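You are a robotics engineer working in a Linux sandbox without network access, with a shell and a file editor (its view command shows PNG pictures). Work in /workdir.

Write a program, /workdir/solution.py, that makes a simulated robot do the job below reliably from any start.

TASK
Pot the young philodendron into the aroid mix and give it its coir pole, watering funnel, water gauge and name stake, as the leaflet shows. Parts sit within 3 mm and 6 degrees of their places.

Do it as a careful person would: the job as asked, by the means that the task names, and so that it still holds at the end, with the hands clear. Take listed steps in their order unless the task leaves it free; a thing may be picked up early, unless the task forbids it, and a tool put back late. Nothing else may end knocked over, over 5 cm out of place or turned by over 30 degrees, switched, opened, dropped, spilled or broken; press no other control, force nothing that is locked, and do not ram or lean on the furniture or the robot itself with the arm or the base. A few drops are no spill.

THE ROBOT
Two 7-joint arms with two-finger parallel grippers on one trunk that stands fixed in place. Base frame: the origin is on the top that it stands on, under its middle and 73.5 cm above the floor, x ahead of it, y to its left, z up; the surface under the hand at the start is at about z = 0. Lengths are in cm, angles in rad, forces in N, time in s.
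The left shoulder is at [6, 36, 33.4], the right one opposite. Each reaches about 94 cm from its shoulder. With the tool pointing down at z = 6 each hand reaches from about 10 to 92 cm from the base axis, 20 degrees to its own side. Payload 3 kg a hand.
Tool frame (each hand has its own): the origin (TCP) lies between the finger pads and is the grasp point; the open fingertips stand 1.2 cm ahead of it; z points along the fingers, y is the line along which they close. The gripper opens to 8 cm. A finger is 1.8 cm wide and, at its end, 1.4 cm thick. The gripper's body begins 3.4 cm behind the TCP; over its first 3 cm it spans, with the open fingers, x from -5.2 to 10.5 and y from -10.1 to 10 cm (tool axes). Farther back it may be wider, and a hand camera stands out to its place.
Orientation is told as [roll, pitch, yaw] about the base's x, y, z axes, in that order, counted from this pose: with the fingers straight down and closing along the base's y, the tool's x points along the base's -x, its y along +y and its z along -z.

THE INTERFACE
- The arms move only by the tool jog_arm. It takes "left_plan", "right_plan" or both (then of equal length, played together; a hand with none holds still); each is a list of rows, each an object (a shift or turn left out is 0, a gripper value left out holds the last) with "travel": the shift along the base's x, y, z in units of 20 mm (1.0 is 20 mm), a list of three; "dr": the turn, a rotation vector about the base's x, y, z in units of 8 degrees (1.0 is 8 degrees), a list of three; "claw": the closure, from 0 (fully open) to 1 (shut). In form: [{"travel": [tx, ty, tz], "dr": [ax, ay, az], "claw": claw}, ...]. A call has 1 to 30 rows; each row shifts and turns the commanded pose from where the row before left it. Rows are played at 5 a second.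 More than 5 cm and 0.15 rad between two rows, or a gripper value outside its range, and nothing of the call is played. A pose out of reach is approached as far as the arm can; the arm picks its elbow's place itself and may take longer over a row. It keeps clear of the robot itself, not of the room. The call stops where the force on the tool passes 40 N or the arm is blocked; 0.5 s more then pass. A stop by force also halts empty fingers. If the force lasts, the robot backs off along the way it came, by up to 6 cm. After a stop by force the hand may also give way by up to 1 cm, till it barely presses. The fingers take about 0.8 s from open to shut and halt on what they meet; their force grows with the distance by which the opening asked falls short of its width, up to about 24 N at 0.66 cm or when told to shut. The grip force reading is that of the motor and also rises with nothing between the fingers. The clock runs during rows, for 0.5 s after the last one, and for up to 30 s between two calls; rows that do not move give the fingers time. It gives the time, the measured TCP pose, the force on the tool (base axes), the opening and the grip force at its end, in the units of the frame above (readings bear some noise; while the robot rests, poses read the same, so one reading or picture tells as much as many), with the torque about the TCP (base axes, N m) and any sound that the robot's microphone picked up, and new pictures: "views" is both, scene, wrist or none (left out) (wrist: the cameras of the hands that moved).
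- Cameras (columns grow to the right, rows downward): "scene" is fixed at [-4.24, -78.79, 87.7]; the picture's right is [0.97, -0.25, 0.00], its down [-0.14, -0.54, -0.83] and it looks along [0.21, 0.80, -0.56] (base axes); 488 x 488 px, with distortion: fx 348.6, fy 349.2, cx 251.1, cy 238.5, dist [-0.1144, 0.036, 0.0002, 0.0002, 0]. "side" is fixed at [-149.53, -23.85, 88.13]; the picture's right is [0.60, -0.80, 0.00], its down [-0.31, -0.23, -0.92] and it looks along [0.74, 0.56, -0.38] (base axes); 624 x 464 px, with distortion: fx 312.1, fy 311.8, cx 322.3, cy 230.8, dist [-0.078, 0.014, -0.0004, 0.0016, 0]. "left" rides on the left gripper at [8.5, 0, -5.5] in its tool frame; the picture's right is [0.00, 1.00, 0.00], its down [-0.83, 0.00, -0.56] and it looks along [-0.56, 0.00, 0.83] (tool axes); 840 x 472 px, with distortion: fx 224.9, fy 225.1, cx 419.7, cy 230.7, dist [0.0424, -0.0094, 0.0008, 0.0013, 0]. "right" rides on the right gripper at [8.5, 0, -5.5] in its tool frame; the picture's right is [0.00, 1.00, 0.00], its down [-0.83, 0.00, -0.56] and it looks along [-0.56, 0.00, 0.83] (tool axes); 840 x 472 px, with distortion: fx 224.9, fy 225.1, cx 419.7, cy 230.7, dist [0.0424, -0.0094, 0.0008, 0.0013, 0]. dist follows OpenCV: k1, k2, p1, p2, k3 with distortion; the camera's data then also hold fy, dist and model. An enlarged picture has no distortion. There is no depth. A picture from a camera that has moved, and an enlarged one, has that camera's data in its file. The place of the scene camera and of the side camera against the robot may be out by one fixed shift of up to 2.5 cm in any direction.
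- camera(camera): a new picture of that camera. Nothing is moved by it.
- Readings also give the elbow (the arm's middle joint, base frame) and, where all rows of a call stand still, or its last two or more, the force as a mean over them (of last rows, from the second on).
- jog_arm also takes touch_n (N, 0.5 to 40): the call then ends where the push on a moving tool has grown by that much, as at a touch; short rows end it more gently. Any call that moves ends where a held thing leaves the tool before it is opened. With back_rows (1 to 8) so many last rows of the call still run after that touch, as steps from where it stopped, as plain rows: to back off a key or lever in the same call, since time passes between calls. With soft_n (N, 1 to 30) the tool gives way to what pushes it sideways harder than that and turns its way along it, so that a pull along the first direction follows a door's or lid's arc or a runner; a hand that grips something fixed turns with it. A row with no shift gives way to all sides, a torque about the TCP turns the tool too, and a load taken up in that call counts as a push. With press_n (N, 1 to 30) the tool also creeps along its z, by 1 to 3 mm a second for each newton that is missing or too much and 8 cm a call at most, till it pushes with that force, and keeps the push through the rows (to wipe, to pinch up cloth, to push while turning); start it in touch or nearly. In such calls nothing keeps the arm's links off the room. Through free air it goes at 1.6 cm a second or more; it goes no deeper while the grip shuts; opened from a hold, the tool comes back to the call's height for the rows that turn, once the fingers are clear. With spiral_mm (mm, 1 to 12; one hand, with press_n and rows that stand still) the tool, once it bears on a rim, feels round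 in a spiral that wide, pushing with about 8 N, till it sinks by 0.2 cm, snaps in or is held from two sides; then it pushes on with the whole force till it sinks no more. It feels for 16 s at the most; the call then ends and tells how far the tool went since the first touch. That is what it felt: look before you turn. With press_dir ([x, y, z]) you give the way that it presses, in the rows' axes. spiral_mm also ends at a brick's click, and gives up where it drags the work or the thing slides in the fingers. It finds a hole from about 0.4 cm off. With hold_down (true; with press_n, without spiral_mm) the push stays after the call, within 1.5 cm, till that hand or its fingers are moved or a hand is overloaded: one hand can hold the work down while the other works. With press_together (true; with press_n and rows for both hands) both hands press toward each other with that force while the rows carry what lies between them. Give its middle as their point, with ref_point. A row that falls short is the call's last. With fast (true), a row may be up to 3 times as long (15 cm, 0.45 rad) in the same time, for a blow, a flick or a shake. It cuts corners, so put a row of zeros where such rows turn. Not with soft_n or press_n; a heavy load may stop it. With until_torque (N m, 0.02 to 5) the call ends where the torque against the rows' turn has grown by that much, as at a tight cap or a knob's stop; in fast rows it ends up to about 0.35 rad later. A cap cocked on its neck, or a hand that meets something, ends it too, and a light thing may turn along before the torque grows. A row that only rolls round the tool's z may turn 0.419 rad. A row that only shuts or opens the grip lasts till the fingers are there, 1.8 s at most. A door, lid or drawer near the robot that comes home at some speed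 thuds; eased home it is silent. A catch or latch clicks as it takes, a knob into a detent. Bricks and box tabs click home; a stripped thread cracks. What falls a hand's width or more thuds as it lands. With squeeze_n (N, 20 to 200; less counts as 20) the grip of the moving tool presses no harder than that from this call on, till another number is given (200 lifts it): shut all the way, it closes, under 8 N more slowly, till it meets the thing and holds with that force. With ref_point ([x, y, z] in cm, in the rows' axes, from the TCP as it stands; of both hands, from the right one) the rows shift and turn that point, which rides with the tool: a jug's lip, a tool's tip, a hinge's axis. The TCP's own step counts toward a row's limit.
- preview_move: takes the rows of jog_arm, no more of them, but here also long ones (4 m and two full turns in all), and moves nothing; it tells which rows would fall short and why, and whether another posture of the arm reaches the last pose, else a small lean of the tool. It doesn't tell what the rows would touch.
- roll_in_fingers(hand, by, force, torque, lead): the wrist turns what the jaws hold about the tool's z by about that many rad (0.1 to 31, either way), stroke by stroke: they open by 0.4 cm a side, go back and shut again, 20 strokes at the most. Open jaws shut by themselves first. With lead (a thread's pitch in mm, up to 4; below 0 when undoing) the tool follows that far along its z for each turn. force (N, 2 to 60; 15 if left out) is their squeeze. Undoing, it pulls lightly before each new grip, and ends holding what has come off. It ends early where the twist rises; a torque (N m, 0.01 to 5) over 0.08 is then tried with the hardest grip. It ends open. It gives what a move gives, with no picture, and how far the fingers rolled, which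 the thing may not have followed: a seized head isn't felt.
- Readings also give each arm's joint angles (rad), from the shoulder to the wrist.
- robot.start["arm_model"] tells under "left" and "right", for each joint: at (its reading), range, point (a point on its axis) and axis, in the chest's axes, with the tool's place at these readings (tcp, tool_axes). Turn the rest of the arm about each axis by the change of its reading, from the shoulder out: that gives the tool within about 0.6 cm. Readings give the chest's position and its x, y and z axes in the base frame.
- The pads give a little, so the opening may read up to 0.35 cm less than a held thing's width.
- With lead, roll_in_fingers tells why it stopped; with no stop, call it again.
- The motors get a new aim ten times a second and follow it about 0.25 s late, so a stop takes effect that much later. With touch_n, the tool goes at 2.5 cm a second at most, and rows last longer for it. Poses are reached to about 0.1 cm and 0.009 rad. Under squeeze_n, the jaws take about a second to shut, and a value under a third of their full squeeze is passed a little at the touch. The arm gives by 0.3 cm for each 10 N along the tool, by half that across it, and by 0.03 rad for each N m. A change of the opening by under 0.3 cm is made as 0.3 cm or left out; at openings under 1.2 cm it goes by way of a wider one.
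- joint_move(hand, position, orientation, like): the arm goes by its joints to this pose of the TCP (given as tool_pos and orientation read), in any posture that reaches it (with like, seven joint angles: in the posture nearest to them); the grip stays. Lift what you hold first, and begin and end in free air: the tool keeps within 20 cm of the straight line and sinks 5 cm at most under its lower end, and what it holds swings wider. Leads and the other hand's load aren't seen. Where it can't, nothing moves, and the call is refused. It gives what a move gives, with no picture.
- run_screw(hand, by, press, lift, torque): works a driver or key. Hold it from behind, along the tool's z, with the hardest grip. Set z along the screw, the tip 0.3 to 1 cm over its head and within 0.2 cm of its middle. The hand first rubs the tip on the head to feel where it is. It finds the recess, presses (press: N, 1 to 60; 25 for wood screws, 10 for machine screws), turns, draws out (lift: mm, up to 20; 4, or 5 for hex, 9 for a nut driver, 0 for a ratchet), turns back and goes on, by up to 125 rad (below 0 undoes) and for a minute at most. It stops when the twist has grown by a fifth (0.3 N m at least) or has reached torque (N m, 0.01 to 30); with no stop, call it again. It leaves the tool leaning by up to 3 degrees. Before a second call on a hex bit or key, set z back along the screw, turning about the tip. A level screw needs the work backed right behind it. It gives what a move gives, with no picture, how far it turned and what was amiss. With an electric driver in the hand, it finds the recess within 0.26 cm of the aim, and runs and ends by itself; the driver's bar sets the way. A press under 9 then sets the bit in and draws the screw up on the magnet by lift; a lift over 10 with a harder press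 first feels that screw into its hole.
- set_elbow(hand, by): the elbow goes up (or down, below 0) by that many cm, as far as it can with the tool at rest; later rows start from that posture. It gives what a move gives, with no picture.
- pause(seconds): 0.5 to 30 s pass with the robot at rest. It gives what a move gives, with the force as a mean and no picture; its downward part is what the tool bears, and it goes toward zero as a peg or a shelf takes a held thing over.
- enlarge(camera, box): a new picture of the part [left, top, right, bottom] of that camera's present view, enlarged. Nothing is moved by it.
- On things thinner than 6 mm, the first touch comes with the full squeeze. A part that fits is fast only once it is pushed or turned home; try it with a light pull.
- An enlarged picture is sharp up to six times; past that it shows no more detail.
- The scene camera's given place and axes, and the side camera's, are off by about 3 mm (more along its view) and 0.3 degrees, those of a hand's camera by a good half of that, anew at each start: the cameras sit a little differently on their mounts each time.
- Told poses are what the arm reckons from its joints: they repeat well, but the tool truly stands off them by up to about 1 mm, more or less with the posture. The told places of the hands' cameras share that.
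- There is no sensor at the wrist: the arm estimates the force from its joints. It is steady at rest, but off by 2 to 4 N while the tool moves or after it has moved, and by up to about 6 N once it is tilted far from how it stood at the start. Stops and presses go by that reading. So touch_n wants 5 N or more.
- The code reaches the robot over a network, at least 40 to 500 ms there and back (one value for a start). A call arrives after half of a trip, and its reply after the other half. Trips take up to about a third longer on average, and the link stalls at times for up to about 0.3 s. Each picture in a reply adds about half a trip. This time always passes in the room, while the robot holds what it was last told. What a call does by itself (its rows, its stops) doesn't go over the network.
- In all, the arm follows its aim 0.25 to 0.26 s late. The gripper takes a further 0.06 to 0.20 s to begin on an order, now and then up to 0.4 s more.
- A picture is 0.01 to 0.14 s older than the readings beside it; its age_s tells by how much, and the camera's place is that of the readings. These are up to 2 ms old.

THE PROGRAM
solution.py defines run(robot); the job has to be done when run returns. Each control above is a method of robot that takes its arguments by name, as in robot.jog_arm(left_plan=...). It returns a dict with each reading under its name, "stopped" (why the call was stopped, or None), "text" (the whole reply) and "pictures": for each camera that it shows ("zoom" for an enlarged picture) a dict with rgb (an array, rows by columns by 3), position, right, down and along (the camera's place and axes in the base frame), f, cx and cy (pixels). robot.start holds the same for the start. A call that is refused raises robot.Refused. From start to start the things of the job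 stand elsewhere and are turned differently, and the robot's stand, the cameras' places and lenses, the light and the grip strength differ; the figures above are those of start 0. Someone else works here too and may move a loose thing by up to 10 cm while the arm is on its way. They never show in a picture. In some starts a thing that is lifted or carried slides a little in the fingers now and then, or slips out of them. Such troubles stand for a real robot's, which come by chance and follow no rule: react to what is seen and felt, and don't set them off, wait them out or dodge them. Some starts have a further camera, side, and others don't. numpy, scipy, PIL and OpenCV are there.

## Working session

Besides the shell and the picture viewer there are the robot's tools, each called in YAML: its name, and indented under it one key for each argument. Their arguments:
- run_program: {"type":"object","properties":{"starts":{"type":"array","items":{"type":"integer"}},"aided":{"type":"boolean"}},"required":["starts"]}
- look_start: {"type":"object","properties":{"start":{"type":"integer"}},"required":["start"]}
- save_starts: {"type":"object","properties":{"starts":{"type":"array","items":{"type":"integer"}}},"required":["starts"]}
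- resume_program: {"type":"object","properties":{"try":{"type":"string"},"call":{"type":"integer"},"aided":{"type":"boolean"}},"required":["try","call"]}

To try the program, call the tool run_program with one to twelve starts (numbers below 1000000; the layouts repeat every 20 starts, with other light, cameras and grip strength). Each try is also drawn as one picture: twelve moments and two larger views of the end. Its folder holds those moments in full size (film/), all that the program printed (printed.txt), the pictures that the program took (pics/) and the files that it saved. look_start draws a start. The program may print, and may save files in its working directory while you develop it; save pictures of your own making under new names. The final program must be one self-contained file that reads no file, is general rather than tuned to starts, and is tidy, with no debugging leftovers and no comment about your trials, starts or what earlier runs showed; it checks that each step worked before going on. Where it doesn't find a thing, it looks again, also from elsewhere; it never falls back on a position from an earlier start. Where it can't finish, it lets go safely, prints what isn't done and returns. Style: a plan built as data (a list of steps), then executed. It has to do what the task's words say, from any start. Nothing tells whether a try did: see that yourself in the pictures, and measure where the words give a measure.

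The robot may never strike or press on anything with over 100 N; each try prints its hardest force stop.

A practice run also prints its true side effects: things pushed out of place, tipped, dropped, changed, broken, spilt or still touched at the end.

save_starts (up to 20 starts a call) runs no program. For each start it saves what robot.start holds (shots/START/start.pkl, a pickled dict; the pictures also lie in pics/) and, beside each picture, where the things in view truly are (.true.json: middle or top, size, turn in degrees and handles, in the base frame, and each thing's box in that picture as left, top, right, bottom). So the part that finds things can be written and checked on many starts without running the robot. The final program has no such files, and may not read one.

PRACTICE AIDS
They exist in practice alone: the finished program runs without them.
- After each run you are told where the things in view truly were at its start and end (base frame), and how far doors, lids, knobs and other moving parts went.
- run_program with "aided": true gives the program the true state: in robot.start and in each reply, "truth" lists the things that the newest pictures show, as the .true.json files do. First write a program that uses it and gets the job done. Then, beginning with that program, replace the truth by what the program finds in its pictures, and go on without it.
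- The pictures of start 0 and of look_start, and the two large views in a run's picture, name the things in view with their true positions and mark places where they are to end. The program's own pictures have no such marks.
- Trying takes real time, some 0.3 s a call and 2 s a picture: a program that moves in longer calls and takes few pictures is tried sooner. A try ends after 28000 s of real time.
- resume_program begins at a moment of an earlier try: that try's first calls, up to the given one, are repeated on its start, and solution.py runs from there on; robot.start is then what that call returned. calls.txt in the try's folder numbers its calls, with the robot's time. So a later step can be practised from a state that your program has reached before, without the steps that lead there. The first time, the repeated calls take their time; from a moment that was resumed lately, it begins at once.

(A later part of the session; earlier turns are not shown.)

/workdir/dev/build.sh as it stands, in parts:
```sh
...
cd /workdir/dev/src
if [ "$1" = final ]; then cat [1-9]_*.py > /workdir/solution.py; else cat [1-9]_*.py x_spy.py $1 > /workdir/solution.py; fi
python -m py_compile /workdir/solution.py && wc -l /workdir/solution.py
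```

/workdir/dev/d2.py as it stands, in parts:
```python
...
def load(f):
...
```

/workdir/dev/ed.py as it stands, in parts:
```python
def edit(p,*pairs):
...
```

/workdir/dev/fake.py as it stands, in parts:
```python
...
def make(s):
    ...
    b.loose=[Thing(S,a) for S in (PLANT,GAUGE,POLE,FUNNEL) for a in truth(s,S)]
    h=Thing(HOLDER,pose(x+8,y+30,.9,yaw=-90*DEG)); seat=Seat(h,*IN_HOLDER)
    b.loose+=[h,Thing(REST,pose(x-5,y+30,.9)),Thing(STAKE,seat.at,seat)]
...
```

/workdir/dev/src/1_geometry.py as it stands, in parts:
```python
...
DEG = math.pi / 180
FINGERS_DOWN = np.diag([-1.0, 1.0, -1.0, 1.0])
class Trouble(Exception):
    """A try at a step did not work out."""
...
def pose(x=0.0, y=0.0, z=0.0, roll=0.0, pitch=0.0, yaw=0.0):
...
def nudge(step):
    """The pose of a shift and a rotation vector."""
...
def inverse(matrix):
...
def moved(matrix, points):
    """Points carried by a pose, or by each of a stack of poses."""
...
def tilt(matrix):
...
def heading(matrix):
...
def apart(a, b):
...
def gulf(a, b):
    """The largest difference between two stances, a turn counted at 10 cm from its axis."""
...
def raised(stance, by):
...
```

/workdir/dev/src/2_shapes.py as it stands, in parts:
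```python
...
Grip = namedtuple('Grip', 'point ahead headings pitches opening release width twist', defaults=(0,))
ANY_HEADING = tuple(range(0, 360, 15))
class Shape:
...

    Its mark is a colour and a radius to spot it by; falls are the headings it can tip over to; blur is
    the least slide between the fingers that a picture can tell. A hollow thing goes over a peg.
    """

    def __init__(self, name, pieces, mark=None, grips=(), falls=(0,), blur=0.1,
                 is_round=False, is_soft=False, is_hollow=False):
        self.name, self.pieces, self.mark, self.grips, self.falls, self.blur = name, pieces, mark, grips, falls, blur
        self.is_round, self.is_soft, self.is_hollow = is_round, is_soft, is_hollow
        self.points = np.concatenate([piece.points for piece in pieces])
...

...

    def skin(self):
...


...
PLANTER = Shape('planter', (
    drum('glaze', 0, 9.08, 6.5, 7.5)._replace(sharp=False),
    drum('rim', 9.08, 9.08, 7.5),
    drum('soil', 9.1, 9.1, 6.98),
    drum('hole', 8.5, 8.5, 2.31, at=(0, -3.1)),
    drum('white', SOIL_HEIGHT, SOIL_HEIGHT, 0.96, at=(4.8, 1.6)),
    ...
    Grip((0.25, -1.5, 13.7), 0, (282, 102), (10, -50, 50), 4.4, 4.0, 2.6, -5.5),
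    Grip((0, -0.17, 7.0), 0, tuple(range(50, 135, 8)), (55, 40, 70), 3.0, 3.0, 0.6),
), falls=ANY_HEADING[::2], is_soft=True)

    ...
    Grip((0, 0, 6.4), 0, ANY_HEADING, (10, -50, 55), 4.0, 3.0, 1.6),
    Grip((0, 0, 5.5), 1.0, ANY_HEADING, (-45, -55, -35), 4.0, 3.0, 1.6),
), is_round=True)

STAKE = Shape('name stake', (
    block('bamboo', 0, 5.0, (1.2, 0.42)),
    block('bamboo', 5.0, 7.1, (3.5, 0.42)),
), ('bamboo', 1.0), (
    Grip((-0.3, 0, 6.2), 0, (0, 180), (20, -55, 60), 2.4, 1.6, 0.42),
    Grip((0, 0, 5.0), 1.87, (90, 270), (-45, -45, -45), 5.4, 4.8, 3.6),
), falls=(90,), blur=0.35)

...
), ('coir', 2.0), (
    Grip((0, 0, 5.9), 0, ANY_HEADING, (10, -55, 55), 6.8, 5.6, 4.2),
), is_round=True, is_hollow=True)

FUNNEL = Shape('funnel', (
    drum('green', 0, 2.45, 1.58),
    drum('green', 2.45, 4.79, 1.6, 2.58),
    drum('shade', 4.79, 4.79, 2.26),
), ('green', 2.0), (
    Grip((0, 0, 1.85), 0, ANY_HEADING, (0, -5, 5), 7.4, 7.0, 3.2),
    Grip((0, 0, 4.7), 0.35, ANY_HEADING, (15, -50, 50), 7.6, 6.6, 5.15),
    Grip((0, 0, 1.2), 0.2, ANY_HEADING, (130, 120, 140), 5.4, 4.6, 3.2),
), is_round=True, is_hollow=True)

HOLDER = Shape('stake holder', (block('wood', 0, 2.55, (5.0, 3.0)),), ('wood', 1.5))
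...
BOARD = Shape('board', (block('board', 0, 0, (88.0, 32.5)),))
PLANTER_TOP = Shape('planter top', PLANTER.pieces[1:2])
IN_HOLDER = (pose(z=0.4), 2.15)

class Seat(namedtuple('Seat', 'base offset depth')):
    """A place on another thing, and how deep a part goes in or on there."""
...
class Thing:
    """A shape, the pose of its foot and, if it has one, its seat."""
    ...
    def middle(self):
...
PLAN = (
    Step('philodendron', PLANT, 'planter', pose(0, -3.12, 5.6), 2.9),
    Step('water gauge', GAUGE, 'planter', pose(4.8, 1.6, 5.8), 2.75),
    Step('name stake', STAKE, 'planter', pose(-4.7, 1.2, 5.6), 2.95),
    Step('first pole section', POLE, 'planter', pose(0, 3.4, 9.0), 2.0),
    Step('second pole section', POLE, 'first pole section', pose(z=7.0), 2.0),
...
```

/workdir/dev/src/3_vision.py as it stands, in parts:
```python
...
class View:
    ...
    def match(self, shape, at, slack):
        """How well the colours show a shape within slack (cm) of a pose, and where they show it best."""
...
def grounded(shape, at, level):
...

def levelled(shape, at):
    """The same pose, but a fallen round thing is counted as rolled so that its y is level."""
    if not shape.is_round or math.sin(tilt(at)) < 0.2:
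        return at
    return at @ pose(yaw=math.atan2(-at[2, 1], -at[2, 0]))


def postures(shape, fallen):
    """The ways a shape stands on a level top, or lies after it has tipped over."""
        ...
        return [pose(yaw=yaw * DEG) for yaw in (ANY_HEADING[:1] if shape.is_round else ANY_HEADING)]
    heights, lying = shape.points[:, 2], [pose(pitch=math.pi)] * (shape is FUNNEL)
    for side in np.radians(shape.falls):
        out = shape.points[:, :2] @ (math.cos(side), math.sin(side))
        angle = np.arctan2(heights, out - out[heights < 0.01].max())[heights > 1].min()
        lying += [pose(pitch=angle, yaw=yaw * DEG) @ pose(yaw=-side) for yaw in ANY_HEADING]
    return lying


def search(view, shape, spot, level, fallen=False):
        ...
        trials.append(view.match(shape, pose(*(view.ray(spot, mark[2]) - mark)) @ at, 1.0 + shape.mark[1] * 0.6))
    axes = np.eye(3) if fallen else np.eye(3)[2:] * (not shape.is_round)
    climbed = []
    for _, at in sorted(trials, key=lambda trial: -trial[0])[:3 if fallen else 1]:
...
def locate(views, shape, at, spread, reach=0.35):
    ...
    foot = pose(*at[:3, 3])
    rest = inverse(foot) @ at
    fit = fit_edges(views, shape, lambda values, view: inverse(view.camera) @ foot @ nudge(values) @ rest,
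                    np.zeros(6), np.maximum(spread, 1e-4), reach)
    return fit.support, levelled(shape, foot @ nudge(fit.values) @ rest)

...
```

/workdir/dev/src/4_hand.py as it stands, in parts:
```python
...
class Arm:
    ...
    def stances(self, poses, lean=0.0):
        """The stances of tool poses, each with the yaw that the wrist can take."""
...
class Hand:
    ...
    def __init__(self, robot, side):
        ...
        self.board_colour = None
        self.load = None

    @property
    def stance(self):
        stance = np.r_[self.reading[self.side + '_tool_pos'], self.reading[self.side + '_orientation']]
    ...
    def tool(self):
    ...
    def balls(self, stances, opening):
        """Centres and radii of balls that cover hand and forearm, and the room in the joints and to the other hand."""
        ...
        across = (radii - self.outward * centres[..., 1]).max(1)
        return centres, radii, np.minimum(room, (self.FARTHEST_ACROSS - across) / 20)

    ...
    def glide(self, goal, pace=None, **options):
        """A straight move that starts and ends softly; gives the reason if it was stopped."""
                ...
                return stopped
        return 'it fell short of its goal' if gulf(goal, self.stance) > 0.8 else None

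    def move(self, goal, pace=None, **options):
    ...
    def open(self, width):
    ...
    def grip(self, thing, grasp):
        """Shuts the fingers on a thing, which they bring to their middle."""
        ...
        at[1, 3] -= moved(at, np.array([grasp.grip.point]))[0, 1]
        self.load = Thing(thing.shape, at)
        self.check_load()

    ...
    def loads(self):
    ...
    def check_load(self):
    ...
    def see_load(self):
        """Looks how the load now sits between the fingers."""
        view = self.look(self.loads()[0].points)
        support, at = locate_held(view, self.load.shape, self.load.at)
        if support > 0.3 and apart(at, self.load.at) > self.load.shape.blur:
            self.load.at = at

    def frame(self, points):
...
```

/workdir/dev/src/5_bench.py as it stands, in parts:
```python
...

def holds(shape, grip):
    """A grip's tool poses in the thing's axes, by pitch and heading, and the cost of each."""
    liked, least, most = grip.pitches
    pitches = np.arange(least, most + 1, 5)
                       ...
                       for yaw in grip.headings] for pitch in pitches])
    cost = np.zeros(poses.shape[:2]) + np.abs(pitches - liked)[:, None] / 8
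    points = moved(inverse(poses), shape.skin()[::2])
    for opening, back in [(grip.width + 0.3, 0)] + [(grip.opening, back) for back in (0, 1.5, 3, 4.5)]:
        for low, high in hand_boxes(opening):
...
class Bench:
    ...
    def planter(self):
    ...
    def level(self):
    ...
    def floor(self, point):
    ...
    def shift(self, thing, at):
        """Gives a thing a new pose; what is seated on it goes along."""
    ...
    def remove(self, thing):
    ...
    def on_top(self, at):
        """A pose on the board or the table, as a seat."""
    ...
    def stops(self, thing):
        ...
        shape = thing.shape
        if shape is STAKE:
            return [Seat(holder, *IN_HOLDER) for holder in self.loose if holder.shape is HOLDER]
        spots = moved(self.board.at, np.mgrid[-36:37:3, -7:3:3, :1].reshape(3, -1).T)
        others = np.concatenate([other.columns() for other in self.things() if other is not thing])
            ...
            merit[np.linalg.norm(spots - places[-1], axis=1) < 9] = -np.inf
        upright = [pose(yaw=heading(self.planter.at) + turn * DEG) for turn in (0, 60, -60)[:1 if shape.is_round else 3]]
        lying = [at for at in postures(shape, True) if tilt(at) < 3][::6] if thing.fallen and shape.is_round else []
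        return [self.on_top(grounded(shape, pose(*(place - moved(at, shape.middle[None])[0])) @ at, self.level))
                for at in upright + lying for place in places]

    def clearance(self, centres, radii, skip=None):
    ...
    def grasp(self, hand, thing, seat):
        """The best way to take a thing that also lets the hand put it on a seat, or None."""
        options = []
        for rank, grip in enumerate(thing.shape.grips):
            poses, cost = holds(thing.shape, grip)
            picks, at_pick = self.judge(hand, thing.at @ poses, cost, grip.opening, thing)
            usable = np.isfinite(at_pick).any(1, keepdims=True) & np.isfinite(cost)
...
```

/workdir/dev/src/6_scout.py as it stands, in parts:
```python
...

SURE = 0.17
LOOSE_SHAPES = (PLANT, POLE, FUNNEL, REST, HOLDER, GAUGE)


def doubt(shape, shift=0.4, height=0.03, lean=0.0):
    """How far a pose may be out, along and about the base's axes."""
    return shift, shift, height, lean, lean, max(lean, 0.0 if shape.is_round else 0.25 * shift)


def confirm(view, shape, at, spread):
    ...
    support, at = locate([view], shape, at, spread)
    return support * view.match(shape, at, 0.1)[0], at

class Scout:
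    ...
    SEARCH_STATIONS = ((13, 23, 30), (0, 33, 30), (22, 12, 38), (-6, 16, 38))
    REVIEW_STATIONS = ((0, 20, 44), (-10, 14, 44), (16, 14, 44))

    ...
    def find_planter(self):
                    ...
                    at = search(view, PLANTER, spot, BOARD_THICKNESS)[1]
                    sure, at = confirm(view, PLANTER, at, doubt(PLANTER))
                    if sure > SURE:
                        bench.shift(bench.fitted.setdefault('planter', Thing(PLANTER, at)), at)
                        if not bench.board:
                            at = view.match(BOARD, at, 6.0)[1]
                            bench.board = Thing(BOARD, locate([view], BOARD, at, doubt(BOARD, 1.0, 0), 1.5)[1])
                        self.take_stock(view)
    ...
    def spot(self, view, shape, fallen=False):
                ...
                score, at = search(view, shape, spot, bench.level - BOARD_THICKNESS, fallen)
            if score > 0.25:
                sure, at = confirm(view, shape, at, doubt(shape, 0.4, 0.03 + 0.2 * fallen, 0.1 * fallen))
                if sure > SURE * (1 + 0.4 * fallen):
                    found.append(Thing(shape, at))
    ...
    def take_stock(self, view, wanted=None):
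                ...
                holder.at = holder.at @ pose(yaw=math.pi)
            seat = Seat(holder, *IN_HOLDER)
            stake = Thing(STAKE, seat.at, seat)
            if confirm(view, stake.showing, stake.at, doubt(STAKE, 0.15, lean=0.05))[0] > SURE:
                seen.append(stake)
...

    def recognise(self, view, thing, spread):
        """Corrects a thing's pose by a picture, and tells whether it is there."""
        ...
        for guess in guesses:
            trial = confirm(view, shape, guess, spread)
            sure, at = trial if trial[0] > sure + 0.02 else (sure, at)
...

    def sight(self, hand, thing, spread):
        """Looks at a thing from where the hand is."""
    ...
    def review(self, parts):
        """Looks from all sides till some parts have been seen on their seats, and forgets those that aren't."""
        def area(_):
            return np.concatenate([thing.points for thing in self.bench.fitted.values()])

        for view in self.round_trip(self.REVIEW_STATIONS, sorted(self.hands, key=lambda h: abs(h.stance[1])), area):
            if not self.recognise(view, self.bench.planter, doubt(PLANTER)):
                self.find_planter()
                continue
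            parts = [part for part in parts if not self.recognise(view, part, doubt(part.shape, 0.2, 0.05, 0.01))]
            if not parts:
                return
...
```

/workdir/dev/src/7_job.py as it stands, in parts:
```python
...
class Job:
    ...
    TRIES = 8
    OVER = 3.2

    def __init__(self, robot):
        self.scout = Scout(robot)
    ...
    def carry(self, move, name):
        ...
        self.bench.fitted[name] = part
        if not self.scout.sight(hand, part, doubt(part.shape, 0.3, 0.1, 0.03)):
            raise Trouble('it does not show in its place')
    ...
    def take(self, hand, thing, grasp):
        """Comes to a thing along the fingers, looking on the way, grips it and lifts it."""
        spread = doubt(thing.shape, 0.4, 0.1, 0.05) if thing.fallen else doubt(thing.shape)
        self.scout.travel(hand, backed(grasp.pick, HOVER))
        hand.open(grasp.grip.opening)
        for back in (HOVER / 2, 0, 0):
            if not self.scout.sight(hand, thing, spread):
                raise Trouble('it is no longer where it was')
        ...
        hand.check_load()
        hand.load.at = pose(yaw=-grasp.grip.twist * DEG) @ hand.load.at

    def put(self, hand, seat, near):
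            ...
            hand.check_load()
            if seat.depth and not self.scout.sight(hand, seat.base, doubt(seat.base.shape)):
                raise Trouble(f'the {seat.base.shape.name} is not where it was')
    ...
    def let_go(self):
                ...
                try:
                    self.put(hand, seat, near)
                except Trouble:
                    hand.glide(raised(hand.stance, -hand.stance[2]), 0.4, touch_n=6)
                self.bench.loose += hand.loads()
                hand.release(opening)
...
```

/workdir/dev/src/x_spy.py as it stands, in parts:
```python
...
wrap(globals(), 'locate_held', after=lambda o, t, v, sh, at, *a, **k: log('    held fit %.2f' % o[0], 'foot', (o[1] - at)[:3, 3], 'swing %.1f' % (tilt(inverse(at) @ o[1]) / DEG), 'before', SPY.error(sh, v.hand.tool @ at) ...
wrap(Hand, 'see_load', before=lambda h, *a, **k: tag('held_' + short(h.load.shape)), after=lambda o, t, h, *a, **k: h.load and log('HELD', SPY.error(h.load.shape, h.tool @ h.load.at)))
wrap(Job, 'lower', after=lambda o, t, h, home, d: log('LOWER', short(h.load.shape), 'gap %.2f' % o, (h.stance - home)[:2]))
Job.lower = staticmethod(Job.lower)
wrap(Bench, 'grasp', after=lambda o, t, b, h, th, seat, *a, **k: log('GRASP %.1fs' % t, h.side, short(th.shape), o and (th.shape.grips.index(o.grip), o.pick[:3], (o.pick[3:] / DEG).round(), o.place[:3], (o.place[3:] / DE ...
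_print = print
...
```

View /workdir/view/a.png

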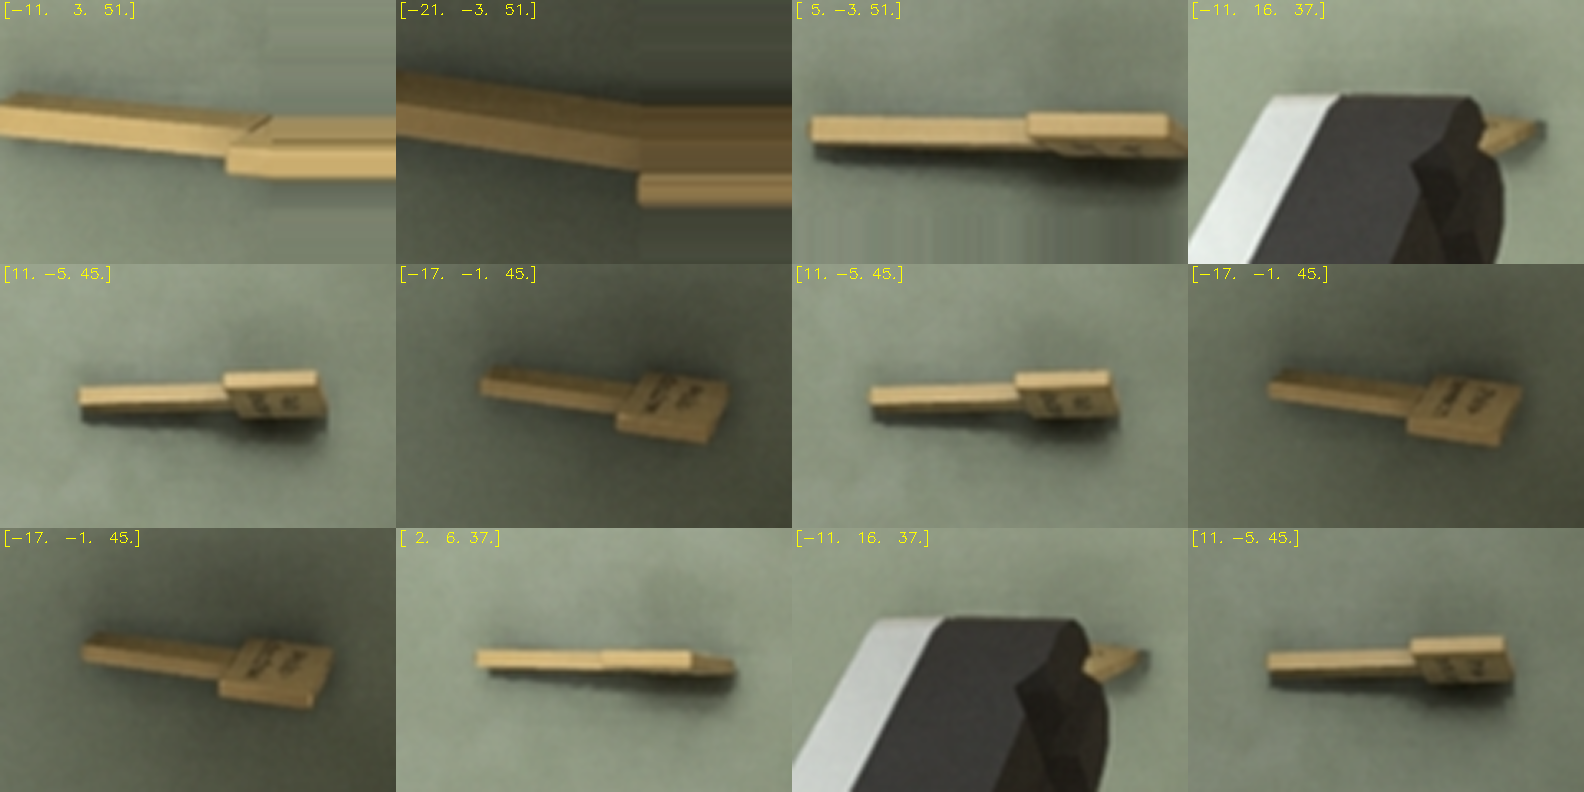

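```bash
cd /workdir && mkdir -p dev/src/old/v20 && cp dev/src/*.py dev/src/old/v20/ && python - <<'E'
exec(open('dev/ed.py').read())
edit('2_shapes.py',
('''    Its mark is a colour and a radius to spot it by; falls are the headings it can tip over to; blur is
    the least slide between the fingers that a picture can tell. A hollow thing goes over a peg.
    """

    def __init__(self, name, pieces, mark=None, grips=(), falls=(0,), blur=0.1,
                 is_round=False, is_soft=False, is_hollow=False):
        self.name, self.pieces, self.mark, self.grips, self.falls, self.blur = name, pieces, mark, grips, falls, blur
''','''    Its mark is a colour and a radius to spot it by. Falls are the headings it can tip over to, each with
    the angle it comes to rest at, and rescues are the grips for then. Blur is the least slide between
    the fingers that a picture can tell. A hollow thing goes over a peg.
    """

    def __init__(self, name, pieces, mark=None, grips=(), falls=(), rescues=(), blur=0.1,
                 is_round=False, is_soft=False, is_hollow=False):
        self.name, self.pieces, self.mark, self.blur = name, pieces, mark, blur
        self.grips, self.falls, self.rescues = grips, falls, rescues
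'''),
('''    Grip((0, -0.17, 7.0), 0, tuple(range(50, 135, 8)), (55, 40, 70), 3.0, 3.0, 0.6),
), falls=ANY_HEADING[::2], is_soft=True)''','''), falls=((0, 75), (45, 82), (90, 88), (135, 82), (180, 70), (225, 65), (270, 66), (315, 68)), rescues=(
    Grip((0, -0.17, 7.0), 0, tuple(range(50, 135, 8)), (55, 40, 70), 3.0, 3.0, 0.6),
    Grip((0, 0, 3.6), 0, ANY_HEADING, (65, -105, 105), 7.4, 6.6, 4.6),
), is_soft=True)'''),
('''    Grip((0, 0, 5.5), 1.0, ANY_HEADING, (-45, -55, -35), 4.0, 3.0, 1.6),
), is_round=True)''','''), falls=((0, 93),), rescues=(
    Grip((0, 0, 5.5), 0, ANY_HEADING, (70, -105, 105), 3.6, 3.0, 1.6),
), is_round=True)'''),
('''    Grip((-0.3, 0, 6.2), 0, (0, 180), (20, -55, 60), 2.4, 1.6, 0.42),
    Grip((0, 0, 5.0), 1.87, (90, 270), (-45, -45, -45), 5.4, 4.8, 3.6),
), falls=(90,), blur=0.35)''','''    Grip((-0.8, 0, 6.2), 0, (0, 180), (20, -55, 60), 2.4, 1.6, 0.42),
    Grip((-1.3, 0, 6.2), 0, (0, 180), (20, -55, 60), 2.4, 1.6, 0.42),
), falls=((0, 76), (90, 90)), rescues=(
    Grip((-0.5, 0, 6.0), 0, (0, 180), (-35, -105, 105), 3.0, 1.6, 0.42),
    Grip((0, 0, 6.05), 0, (90, 270), (70, -105, 105), 5.4, 4.8, 3.6),
), blur=0.35)'''),
('''(10, -55, 55), 6.8, 5.6, 4.2),
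), is_round''','''(10, -55, 55), 6.8, 5.6, 4.2),
), falls=((0, 90),), rescues=(
    Grip((0, 0, 5.0), 0, ANY_HEADING, (70, -105, 105), 6.8, 5.6, 4.2),
), is_round'''),
('''    Grip((0, 0, 1.2), 0.2, ANY_HEADING, (130, 120, 140), 5.4, 4.6, 3.2),
), is_round''','''), falls=((0, 78),), rescues=(
    Grip((0, 0, 4.6), 0, ANY_HEADING, (60, -105, 105), 7.6, 6.6, 5.15),
), is_round'''))
edit('3_vision.py',
('''def levelled(shape, at):
    """The same pose, but a fallen round thing is counted as rolled so that its y is level."""
    if not shape.is_round or math.sin(tilt(at)) < 0.2:
        return at
    return at @ pose(yaw=math.atan2(-at[2, 1], -at[2, 0]))


''',''),
('''    heights, lying = shape.points[:, 2], [pose(pitch=math.pi)] * (shape is FUNNEL)
    for side in np.radians(shape.falls):
        out = shape.points[:, :2] @ (math.cos(side), math.sin(side))
        angle = np.arctan2(heights, out - out[heights < 0.01].max())[heights > 1].min()
        lying += [pose(pitch=angle, yaw=yaw * DEG) @ pose(yaw=-side) for yaw in ANY_HEADING]
    return lying
''','''    return [pose(pitch=angle * DEG, yaw=yaw * DEG) @ pose(yaw=-side * DEG)
            for side, angle in shape.falls for yaw in ANY_HEADING]
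'''),
('''    axes = np.eye(3) if fallen else np.eye(3)[2:] * (not shape.is_round)
''','''    axes = np.eye(3) if fallen and shape.is_soft else np.eye(3)[2:] * (fallen or not shape.is_round)
'''),
('''    rest = inverse(foot) @ at
''','''    rest = inverse(foot) @ at
    if shape.is_round and tilt(at) < 10 * DEG:
        spread = (*spread[:5], 0)
'''),
('''levelled(shape, foot @ nudge(fit.values) @ rest)''','''foot @ nudge(fit.values) @ rest'''))
edit('4_hand.py',
('''        self.load = None

    @property
    def stance''','''        self.load = self.as_taken = None
        self.out_of_reach = []

    @property
    def stance'''),
('''        return centres, radii, np.minimum''','''        for stance in self.out_of_reach:
            room[(np.abs(stances - stance) < (5, 5, 99, 0.4, 0.4, 0.4)).all(1)] = -1
        return centres, radii, np.minimum'''),
('''        return 'it fell short of its goal' if gulf(goal, self.stance) > 0.8 else None
''','''        if gulf(goal, self.stance) > 0.8:
            self.out_of_reach.append(goal)
            return 'it fell short of its goal'
        return None
'''),
('''        self.load = Thing(thing.shape, at)
        self.check_load()''','''        self.as_taken = pose(yaw=-grasp.grip.twist * DEG) @ at
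        self.load = Thing(thing.shape, self.as_taken)
        self.check_load()'''),
('''        """Looks how the load now sits between the fingers."""''','''        """Looks how the load now sits between the fingers, and gives how far it has slid down."""'''),
('''        if support > 0.3 and apart(at, self.load.at) > self.load.shape.blur:
            self.load.at = at
''','''        if support > 0.3:
            self.load.at = at if apart(at, self.as_taken) > self.load.shape.blur else self.as_taken
        return Thing(self.load.shape, self.tool @ self.as_taken).middle[2] - self.loads()[0].middle[2]
'''))
edit('5_bench.py',
('''def holds(shape, grip):
    """A grip's tool poses in the thing's axes, by pitch and heading, and the cost of each."""
''','''def holds(thing, grip, floor):
    """A grip's tool poses in the thing's axes, by pitch and heading, and the cost of each.

    They are raised as far as the fingertips need to stay off the floor.
    """
'''),
('''    cost = np.zeros(poses.shape[:2]) + np.abs(pitches - liked)[:, None] / 8
    points = moved(inverse(poses), shape.skin()[::2])
''','''    for row in poses:
        steepest = min(thing.at @ row, key=lambda tool: tool[2, 2])
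        tips = moved(steepest, np.array([(-0.9, 0, 1.2), (0.9, 0, 1.2)]))
        row[:] = row @ pose(*steepest[2, :3] * max(0, floor + 0.05 - tips[:, 2].min()))
    cost = np.zeros(poses.shape[:2]) + np.abs(pitches - liked)[:, None] / 8
    points = moved(inverse(poses), thing.shape.skin()[::2])
'''),
('''        if shape is STAKE:
            return [Seat(holder, *IN_HOLDER) for holder in self.loose if holder.shape is HOLDER]
''',''),
('''        upright = [pose(yaw=heading(self.planter.at) + turn * DEG) for turn in (0, 60, -60)[:1 if shape.is_round else 3]]
        lying = [at for at in postures(shape, True) if tilt(at) < 3][::6] if thing.fallen and shape.is_round else []
        return [self.on_top(grounded(shape, pose(*(place - moved(at, shape.middle[None])[0])) @ at, self.level))
                for at in upright + lying for place in places]
''','''        turns = () if shape is STAKE else (0,) if shape.is_round else (0, 60, -60, 120, -120, 180)
        ways = [pose(yaw=heading(self.planter.at) + turn * DEG) for turn in turns]
        ways += [pose(yaw=turn * DEG) @ thing.at for turn in (90, -90, 45, -45, 135, -135, 180) if thing.fallen]
        seats = [Seat(holder, IN_HOLDER @ pose(yaw=turn), HOLDER_DEPTH) for holder in self.loose for turn in (0, math.pi)
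                 if holder.shape is HOLDER and shape is STAKE and thing.fallen]
        return seats + [self.on_top(grounded(shape, pose(*(place - Thing(shape, at).middle)) @ at, self.level))
                        for at in ways for place in places]
'''),
('''        for rank, grip in enumerate(thing.shape.grips):
            poses, cost = holds(thing.shape, grip)
''','''        for rank, grip in enumerate(thing.shape.rescues if thing.fallen else thing.shape.grips):
            poses, cost = holds(thing, grip, self.floor(thing.middle))
'''))
edit('2_shapes.py',("IN_HOLDER = (pose(z=0.4), 2.15)","IN_HOLDER = pose(z=0.4)\nHOLDER_DEPTH = 2.15"))
edit('6_scout.py',
('''SURE = 0.17
''','''SURE_NEAR, SURE_AFAR = 0.17, 0.235
'''),
('''def doubt(shape, shift=0.4, height=0.03, lean=0.0):
    """How far a pose may be out, along and about the base's axes."""
    return shift, shift, height, lean, lean, max(lean, 0.0 if shape.is_round else 0.25 * shift)
''','''def doubt(shift=0.4, height=0.03, lean=0.0, turn=0.1):
    """How far a pose may be out, along and about the base's axes."""
    return shift, shift, height, lean, lean, turn


def usual_doubt(thing):
    if thing.shape is PLANTER:
        return doubt(turn=0.03)
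    return doubt(height=0.2, lean=0.1) if thing.fallen and thing.shape.is_soft else doubt()
'''),
("support * view.match(shape, at, 0.1)[0], at","support * math.sqrt(max(0, view.match(shape, at, 0.1)[0])), at"),
("REVIEW_STATIONS = ((0, 20, 44), (-10, 14, 44), (16, 14, 44))","REVIEW_STATIONS = ((5, 20, 44), (14, 16, 44), (0, 28, 40))"),
('''doubt(PLANTER))
                    if sure > SURE:''','''doubt())
                    if sure > SURE_NEAR:'''),
("doubt(BOARD, 1.0, 0), 1.5)","doubt(1.0, 0, turn=0.25), 1.5)"),
('''            if score > 0.25:
                sure, at = confirm(view, shape, at, doubt(shape, 0.4, 0.03 + 0.2 * fallen, 0.1 * fallen))
                if sure > SURE * (1 + 0.4 * fallen):''','''            if score > 0.16:
                sure, at = confirm(view, shape, at, usual_doubt(Thing(shape, at)))
                if sure > SURE_AFAR + 0.04 * fallen:'''),
("seat = Seat(holder, *IN_HOLDER)","seat = Seat(holder, IN_HOLDER, HOLDER_DEPTH)"),
("doubt(STAKE, 0.15, lean=0.05))[0] > SURE:","doubt(0.15, lean=0.05, turn=0.05))[0] > SURE_AFAR:"),
('''    def recognise(self, view, thing, spread):''','''    def recognise(self, view, thing, spread=None):'''),
("trial = confirm(view, shape, guess, spread)","trial = confirm(view, shape, guess, spread or usual_doubt(thing))"),
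('''        if sure > SURE:
            self.bench.shift(thing, at)
        return sure > SURE
''','''        if sure > SURE_NEAR:
            self.bench.shift(thing, at)
        return sure > SURE_NEAR
'''),
("def sight(self, hand, thing, spread):","def sight(self, hand, thing, spread=None):"),
('''        """Looks from all sides till some parts have been seen on their seats, and forgets those that aren't."""''',
'''        """Looks from all sides till some parts have been seen on their seats, and forgets those that aren't.

        A part that bears another one counts as seen with it.
        """'''),
('''self.bench.planter, doubt(PLANTER)):''','''self.bench.planter):'''),
('''            parts = [part for part in parts if not self.recognise(view, part, doubt(part.shape, 0.2, 0.05, 0.01))]
            if not parts:''','''            for part in parts[::-1]:
                if part in parts and self.recognise(view, part, doubt(0.2, 0.05, 0.01, 0.05)):
                    while part in parts:
                        parts.remove(part)
                        part = part.seat.base
            if not parts:'''))
edit('7_job.py',
("doubt(part.shape, 0.3, 0.1, 0.03)","doubt(0.3, 0.1, 0.03, 0.075)"),
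('''        spread = doubt(thing.shape, 0.4, 0.1, 0.05) if thing.fallen else doubt(thing.shape)
''',''),
("self.scout.sight(hand, thing, spread)","self.scout.sight(hand, thing)"),
('''        hand.load.at = pose(yaw=-grasp.grip.twist * DEG) @ hand.load.at
''','''        if hand.see_load() > self.MOST_SLIDE:
            raise Trouble('it has slid to the fingertips')
'''),
("    OVER = 3.2\n","    OVER = 3.2\n    MOST_SLIDE = 1.4\n"),
("seat.base, doubt(seat.base.shape)):","seat.base):"),
('''                try:
                    self.put(hand, seat, near)
                except Trouble:
''','''                try:
                    if gulf(hand.stance, raised(near, 2)) < 2:
                        hand.glide(near, 0.25, touch_n=6)
                    else:
                        self.put(hand, seat, near)
                except Trouble:
'''))
edit('x_spy.py',("o and (th.shape.grips.index(o.grip),","o and ((th.shape.grips + th.shape.rescues).index(o.grip),"),
("h.load and log('HELD', SPY","h.load and log('HELD slid %.2f' % o, SPY"))
E
sed -i 's/Seat(h,\*IN_HOLDER)/Seat(h,IN_HOLDER,HOLDER_DEPTH)/' dev/fake.py
dev/build.sh; grep -h "gauge" runs/020_start9/log.txt | tail -3; python - <<'E'
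import pickle
d=pickle.load(open('/workdir/runs/020_start9/d020_survey_left.pkl','rb'))
print([t for t in d['truth'] if 'gauge' in t['name']])
E
(python dev/t_plan.py 0 1 2 3 4 5 6 7 8 9 > /tmp/p0 &  python dev/t_plan.py 10 11 12 13 14 15 16 17 18 19 > /tmp/p1; wait); cat /tmp/p0 /tmp/p1 | cut -c1-130
```

```text
1575 /workdir/solution.py
[169 p20] PRINT water gauge: no hand can take it there
[171 p20] PRINT Stopped: the water gauge could not be fitted.
[175 p20] PRINT Not fitted: water gauge, name stake, first pole section, second pole section, third pole section, funnel.
[{'name': 'water gauge', 'centre': [28.8, 23.3, 1.9], 'size': [2.0, 2.0, 7.8], 'yaw': -69.0, 'tilt': 93, 'foot_top_z': [0.3, 3.5]}]
 0  l0 p10 87>-168 c9.0,8.9| l0 p20 0>0 c3.9,1.3| l0 p45 90>90 c2.6,0.8| r0 p20 15>15 c3.1,1.2| r0 p10 30>30 c3.0,3.5| r0 p10 0>0 
 1  l0 p10 53>-168 c9.0,8.9| l0 p20 75>0 c2.8,1.3| l0 p50 90>90 c2.6,0.9| r0 p15 0>30 c2.3,1.0| r0 p10 -45>-45 c2.2,3.5| r0 p10 0>
 2  l0 p10 -55>-168 c9.0,8.9| l0 p20 -30>0 c3.2,1.3| l0 p45 90>90 c2.6,0.8| r0 p20 15>15 c2.9,1.2| r0 p10 -30>-30 c2.4,3.5| r0 p10
 3  l0 p-5 -166>-168 c7.8,8.9| l0 p30 -150>-75 c2.8,1.6| l0 p35 90>90 c2.6,0.2| r0 p20 -30>15 c2.8,1.2| r0 p10 0>0 c3.6,3.5| r0 p4
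 4  l0 p10 -77>-168 c5.7,8.9| l0 p25 0>0 c3.8,1.3| l0 p45 90>90 c2.6,0.8| r0 p20 -15>15 c3.4,1.2| r0 p10 60>60 c2.0,3.5| r0 p15 15
 5  l0 p20 25>-168 c8.2,8.8| l0 p35 15>15 c1.4,1.6| l0 p35 90>90 c2.6,0.2| l0 p15 0>30 c2.2,1.0| r0 p20 -45>-45 c3.1,3.4| r0 p40 0
 6  l1 p20 -7>12 c7.7,8.8| l0 p20 15>0 c1.8,1.3| l0 p45 90>90 c2.6,0.8| r0 p15 15>30 c3.0,1.0| r0 p10 60>60 c3.9,3.5| r0 p25 15>15
 8  l0 p10 57>-168 c6.9,8.9| l0 p20 90>0 c3.0,1.3| l0 p45 90>90 c2.6,0.8| r0 p20 15>15 c5.0,1.2| l0 p0 -135>-135 c1.7,3.5| r0 p20 
 9  l0 p10 -61>-168 c7.8,8.9| l0 p20 15>0 c1.4,1.3| l0 p35 90>90 c2.6,0.2| r0 p20 -45>15 c2.6,1.2| r0 p10 75>75 c2.6,3.3| r0 p10 0
10  l1 p30 -10>12 c6.5,8.7| l0 p20 0>0 c3.0,1.3| l0 p30 90>90 c2.6,0.1| r0 p20 0>15 c2.8,1.2| r0 p10 105>105 c1.6,3.1| r0 p10 0>0 
11  l1 p35 -73>12 c8.3,8.7| l0 p20 30>0 c3.2,1.3| l0 p35 90>90 c2.6,0.2| l0 p20 0>15 c2.8,1.2| r0 p15 75>75 c3.3,3.4| r0 p30 15>15
12  r0 p10 31>192 c7.6,8.9| l0 p20 0>0 c4.0,1.3| l0 p35 90>90 c2.6,0.2| r0 p15 15>30 c2.8,1.0| r0 p10 105>105 c1.4,3.1| r0 p35 45>
13  l0 p10 97>-168 c9.0,8.9| l0 p20 0>0 c3.0,1.3| l0 p45 90>90 c2.6,0.8| r0 p15 120>30 c2.3,1.0| r0 p25 15>15 c2.8,3.3| r0 p10 -30
14  l0 p15 25>-168 c9.0,8.8| - | l0 p45 90>90 c2.6,0.8| r0 p20 -30>15 c3.2,1.2| r0 p10 0>0 c3.8,3.5| r0 p20 60>60 c2.9,3.4| r1 p15
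15  l0 p0 -179>-168 c5.6,9.0| l0 p40 75>15 c2.4,1.6| l0 p35 90>90 c2.6,0.2| r0 p15 0>30 c2.6,1.0| r0 p20 45>45 c3.7,3.4| r0 p40 15
16  l0 p10 -134>-168 c8.7,8.9| l0 p15 0>0 c1.9,1.0| l0 p45 90>90 c2.6,0.8| r0 p15 15>30 c2.7,1.0| r0 p10 45>45 c3.7,3.5| r0 p20 15
18  r0 p10 232>192 c7.7,8.9| l0 p20 90>0 c2.1,1.3| l0 p35 90>90 c2.6,0.2| r0 p15 0>30 c2.1,1.0| r0 p30 -60>-60 c2.2,3.3| r0 p15 0>
19  l0 p15 107>-168 c6.7,8.8| l0 p20 0>0 c2.9,1.3| l0 p45 90>90 c2.6,0.8| r0 p15 15>30 c2.1,1.0| r0 p10 -15>-15 c3.9,3.5| r0 p10 0
```

```bash
cd /workdir && cat > dev/t_tmp.py <<'E'
exec(open('/workdir/dev/fake.py').read())
np.set_printoptions(precision=2)
for s in (3,10,12,0):
    job=make(s); b=job.bench; h=job.scout.hands[0]
    for step in PLAN[:2]:
        seat=Seat(b.fitted[step.base],step.offset,step.depth); b.fitted[step.part]=Thing(step.shape,seat.at,seat)
    seat=Seat(b.planter,PLAN[2].offset,2.95); print(s,b.planter.at[:2,3])
    for off in (-0.8,-1.3):
      for yaw in (180,0):
        out=''
        for p in range(-55,61,5) if yaw==0 else range(25,61,5):
            tool=seat.at@pose(off,0,6.2,0,p*DEG,yaw*DEG)@FINGERS_DOWN
            st=h.arm.stances(tool[None]); c,r,room=h.balls(st,1.6); g=b.clearance(c,r)[0]
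            if g>-0.3: out+=' p%d g%.2f r%.2f|'%(p,g,room[0])
        print(off,yaw,out)
    tool=seat.at@pose(-0.8,0,6.2,0,45*DEG,180*DEG)@FINGERS_DOWN; st=h.arm.stances(tool[None]); c,r,room=h.balls(st,1.6)
    G=b.clearance(c[0][:,None],np.zeros(1))-r; i=G.argmin(); print('  tight',c[0,i]-b.planter.at[:3,3]*(1,1,0),moved(inverse(tool),c[0,i:i+1]),G[i], [(t.shape.name, b.clearance(c,r,t)[0].round(2)) for t in b.fitted.values()])
E
python dev/t_tmp.py
```

```text
3 [30.   3.5]
-0.8 180  p25 g0.10 r-0.64| p30 g0.14 r-0.70| p35 g0.24 r-0.77| p40 g0.48 r-0.86| p45 g0.77 r-1.20| p50 g0.90 r-1.09| p55 g0.85 r-1.00| p60 g0.15 r-1.00|
-0.8 0  p-55 g-0.10 r-0.51| p-50 g-0.10 r-0.50| p-45 g-0.10 r-0.48| p-40 g-0.10 r-0.44| p-35 g-0.02 r0.21| p-30 g-0.00 r0.16| p-25 g0.10 r0.09| p-20 g0.02 r0.05| p-15 g-0.10 r0.04| p-10 g-0.10 r0.06| p-5 g0.03 r0.12| p0 g-0.10 r0.20| p5 g-0.10 r0.25| p10 g-0.10 r0.30| p15 g-0.10 r0.35| p20 g-0.10 r0.40| p25 g-0.10 r0.46| p30 g-0.10 r0.51| p35 g-0.10 r0.57| p40 g-0.10 r0.62| p45 g-0.10 r0.68| p50 g-0.10 r0.74| p55 g-0.10 r0.79| p60 g-0.10 r0.85|
-1.3 180  p25 g0.16 r-0.62| p30 g0.34 r-0.70| p35 g0.61 r-0.78| p40 g0.91 r-0.87| p45 g0.93 r-0.98| p50 g0.90 r-1.09| p55 g0.82 r-1.00| p60 g0.13 r-1.00|
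-1.3 0  p-55 g-0.10 r-0.49| p-50 g-0.10 r-0.49| p-45 g-0.04 r-0.47| p-40 g-0.10 r-0.43| p-35 g-0.10 r0.20| p-30 g0.00 r0.16| p-25 g0.16 r0.10| p-20 g0.12 r0.05| p-15 g0.12 r0.04| p-10 g-0.10 r0.06| p-5 g-0.10 r0.12| p0 g-0.02 r0.20| p5 g-0.10 r0.24| p10 g-0.10 r0.29| p15 g-0.10 r0.34| p20 g-0.10 r0.39| p25 g-0.10 r0.44| p30 g-0.10 r0.50| p35 g-0.10 r0.55| p40 g-0.10 r0.61| p45 g-0.10 r0.67| p50 g-0.10 r0.72| p55 g-0.10 r0.78| p60 g-0.10 r0.83|
  tight [-5.6   6.42 16.59] [[ 2.1  6.8 -3.4]] 0.771161162853241 [('planter', np.float64(0.77)), ('philodendron', np.float64(1.1)), ('water gauge', np.float64(0.77))]
10 [30.   3.5]
-0.8 180  p25 g0.10 r-0.65| p30 g0.14 r-0.69| p35 g0.24 r-0.77| p40 g0.48 r-1.00| p45 g0.77 r-1.02| p55 g0.97 r-1.48| p60 g0.94 r-1.48|
-0.8 0  p-55 g0.20 r-0.50| p-50 g0.08 r-0.50| p-45 g-0.01 r-0.48| p-40 g-0.02 r-0.44| p-35 g-0.02 r0.21| p-30 g0.14 r0.15| p-25 g0.10 r0.09| p-20 g0.02 r0.05| p-15 g-0.10 r0.04| p-10 g-0.10 r0.06| p-5 g0.03 r0.12| p0 g-0.10 r0.20| p5 g-0.10 r0.25| p10 g-0.10 r0.30| p15 g-0.10 r0.35| p20 g-0.10 r0.40| p25 g-0.10 r0.46| p30 g-0.10 r0.51| p35 g-0.10 r0.57| p40 g-0.10 r0.62| p45 g-0.10 r0.68| p50 g-0.10 r0.73| p55 g-0.10 r0.79| p60 g-0.10 r0.85|
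-1.3 180  p25 g0.16 r-0.65| p30 g0.34 r-0.70| p35 g0.61 r-0.78| p45 g1.22 r-1.06| p50 g1.24 r-1.00| p55 g1.27 r-1.50| p60 g0.73 r-1.49|
-1.3 0  p-55 g-0.01 r-0.49| p-50 g0.03 r-0.49| p-45 g0.16 r-0.47| p-40 g0.10 r-0.43| p-35 g0.03 r0.20| p-30 g0.02 r0.16| p-25 g0.16 r0.10| p-20 g0.12 r0.05| p-15 g0.12 r0.04| p-10 g-0.10 r0.06| p-5 g-0.10 r0.12| p0 g-0.02 r0.20| p5 g-0.10 r0.24| p10 g-0.10 r0.29| p15 g-0.10 r0.34| p20 g-0.10 r0.39| p25 g-0.10 r0.44| p30 g-0.10 r0.50| p35 g-0.10 r0.55| p40 g-0.10 r0.61| p45 g-0.10 r0.66| p50 g-0.10 r0.72| p55 g-0.10 r0.77| p60 g-0.10 r0.83|
  tight [-5.6   6.42 16.59] [[ 2.1  6.8 -3.4]] 0.771161162853241 [('planter', np.float64(0.77)), ('philodendron', np.float64(1.22)), ('water gauge', np.float64(0.77))]
12 [30.   3.5]
-0.8 180  p25 g0.10 r-0.62| p30 g0.14 r-0.68| p35 g0.24 r-0.76| p40 g0.48 r-0.85| p45 g0.77 r-0.97| p50 g0.90 r-1.09| p55 g0.97 r-1.48| p60 g0.46 r-1.48|
-0.8 0  p-55 g-0.10 r0.17| p-50 g-0.10 r0.18| p-45 g-0.09 r0.19| p-40 g-0.04 r0.20| p-35 g0.08 r0.21| p-30 g0.14 r0.16| p-25 g0.10 r0.10| p-20 g0.02 r0.05| p-15 g-0.10 r0.04| p-10 g-0.10 r0.06| p-5 g0.03 r0.12| p0 g-0.10 r0.20| p5 g-0.10 r0.25| p10 g-0.10 r0.30| p15 g-0.10 r0.35| p20 g-0.10 r0.40| p25 g-0.10 r0.46| p30 g-0.10 r0.51| p35 g-0.10 r0.57| p40 g-0.10 r0.63| p45 g-0.10 r0.68| p50 g-0.10 r0.74| p55 g-0.10 r0.79| p60 g-0.10 r0.85|
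-1.3 180  p25 g0.16 r-0.66| p30 g0.34 r-0.69| p35 g0.61 r-0.76| p40 g0.91 r-0.86| p45 g1.22 r-0.97| p50 g1.24 r-1.09| p55 g1.04 r-1.50| p60 g0.45 r-1.49|
-1.3 0  p-55 g-0.10 r0.16| p-50 g-0.10 r0.17| p-45 g-0.10 r0.18| p-40 g-0.10 r0.19| p-35 g0.02 r0.20| p-30 g-0.06 r0.17| p-25 g0.16 r0.10| p-20 g0.12 r0.06| p-15 g0.12 r0.04| p-10 g-0.10 r0.06| p-5 g-0.10 r0.12| p0 g-0.02 r0.20| p5 g-0.10 r0.24| p10 g-0.10 r0.29| p15 g-0.10 r0.34| p20 g-0.10 r0.39| p25 g-0.10 r0.45| p30 g-0.10 r0.50| p35 g-0.10 r0.56| p40 g-0.10 r0.61| p45 g-0.10 r0.67| p50 g-0.10 r0.72| p55 g-0.10 r0.78| p60 g-0.10 r0.83|
  tight [-5.6   6.42 16.59] [[ 2.1  6.8 -3.4]] 0.771161162853241 [('planter', np.float64(0.77)), ('philodendron', np.float64(1.22)), ('water gauge', np.float64(0.77))]
0 [35.   3.5]
-0.8 180  p25 g0.10 r0.12| p30 g0.14 r0.18| p35 g0.24 r0.25| p40 g0.48 r0.31| p45 g0.77 r0.30| p50 g0.60 r0.29| p55 g0.51 r0.29| p60 g-0.26 r0.28|
-0.8 0  p-55 g-0.10 r0.29| p-50 g-0.10 r0.29| p-45 g-0.10 r0.30| p-40 g-0.10 r0.31| p-35 g-0.10 r0.25| p-30 g-0.10 r0.18| p-25 g-0.10 r0.12| p-20 g0.02 r0.08| p-15 g-0.10 r0.07| p-10 g-0.10 r0.09| p-5 g0.03 r0.15| p0 g-0.10 r0.22| p5 g-0.10 r0.31| p10 g-0.10 r0.41| p15 g-0.10 r0.46| p20 g-0.10 r0.51| p25 g-0.10 r0.56| p30 g-0.10 r0.61| p35 g-0.10 r0.67| p40 g-0.10 r0.72| p45 g-0.10 r0.77| p50 g-0.10 r0.83| p55 g-0.10 r0.88| p60 g-0.10 r0.94|
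-1.3 180  p25 g0.16 r0.13| p30 g0.34 r0.19| p35 g0.61 r0.26| p40 g0.91 r0.30| p45 g0.65 r0.29| p50 g0.31 r0.29| p55 g0.25 r0.28| p60 g-0.19 r0.28|
-1.3 0  p-55 g-0.10 r0.28| p-50 g-0.10 r0.29| p-45 g-0.10 r0.29| p-40 g-0.10 r0.30| p-35 g-0.10 r0.26| p-30 g-0.10 r0.19| p-25 g-0.10 r0.13| p-20 g0.06 r0.09| p-15 g0.06 r0.08| p-10 g-0.10 r0.09| p-5 g-0.10 r0.15| p0 g-0.02 r0.22| p5 g-0.10 r0.31| p10 g-0.10 r0.40| p15 g-0.10 r0.45| p20 g-0.10 r0.50| p25 g-0.10 r0.55| p30 g-0.10 r0.60| p35 g-0.10 r0.65| p40 g-0.10 r0.71| p45 g-0.10 r0.76| p50 g-0.10 r0.81| p55 g-0.10 r0.87| p60 g-0.10 r0.92|
  tight [-5.6   6.42 16.59] [[ 2.1  6.8 -3.4]] 0.771161162853241 [('planter', np.float64(0.77)), ('philodendron', np.float64(1.03)), ('water gauge', np.float64(0.77))]
```

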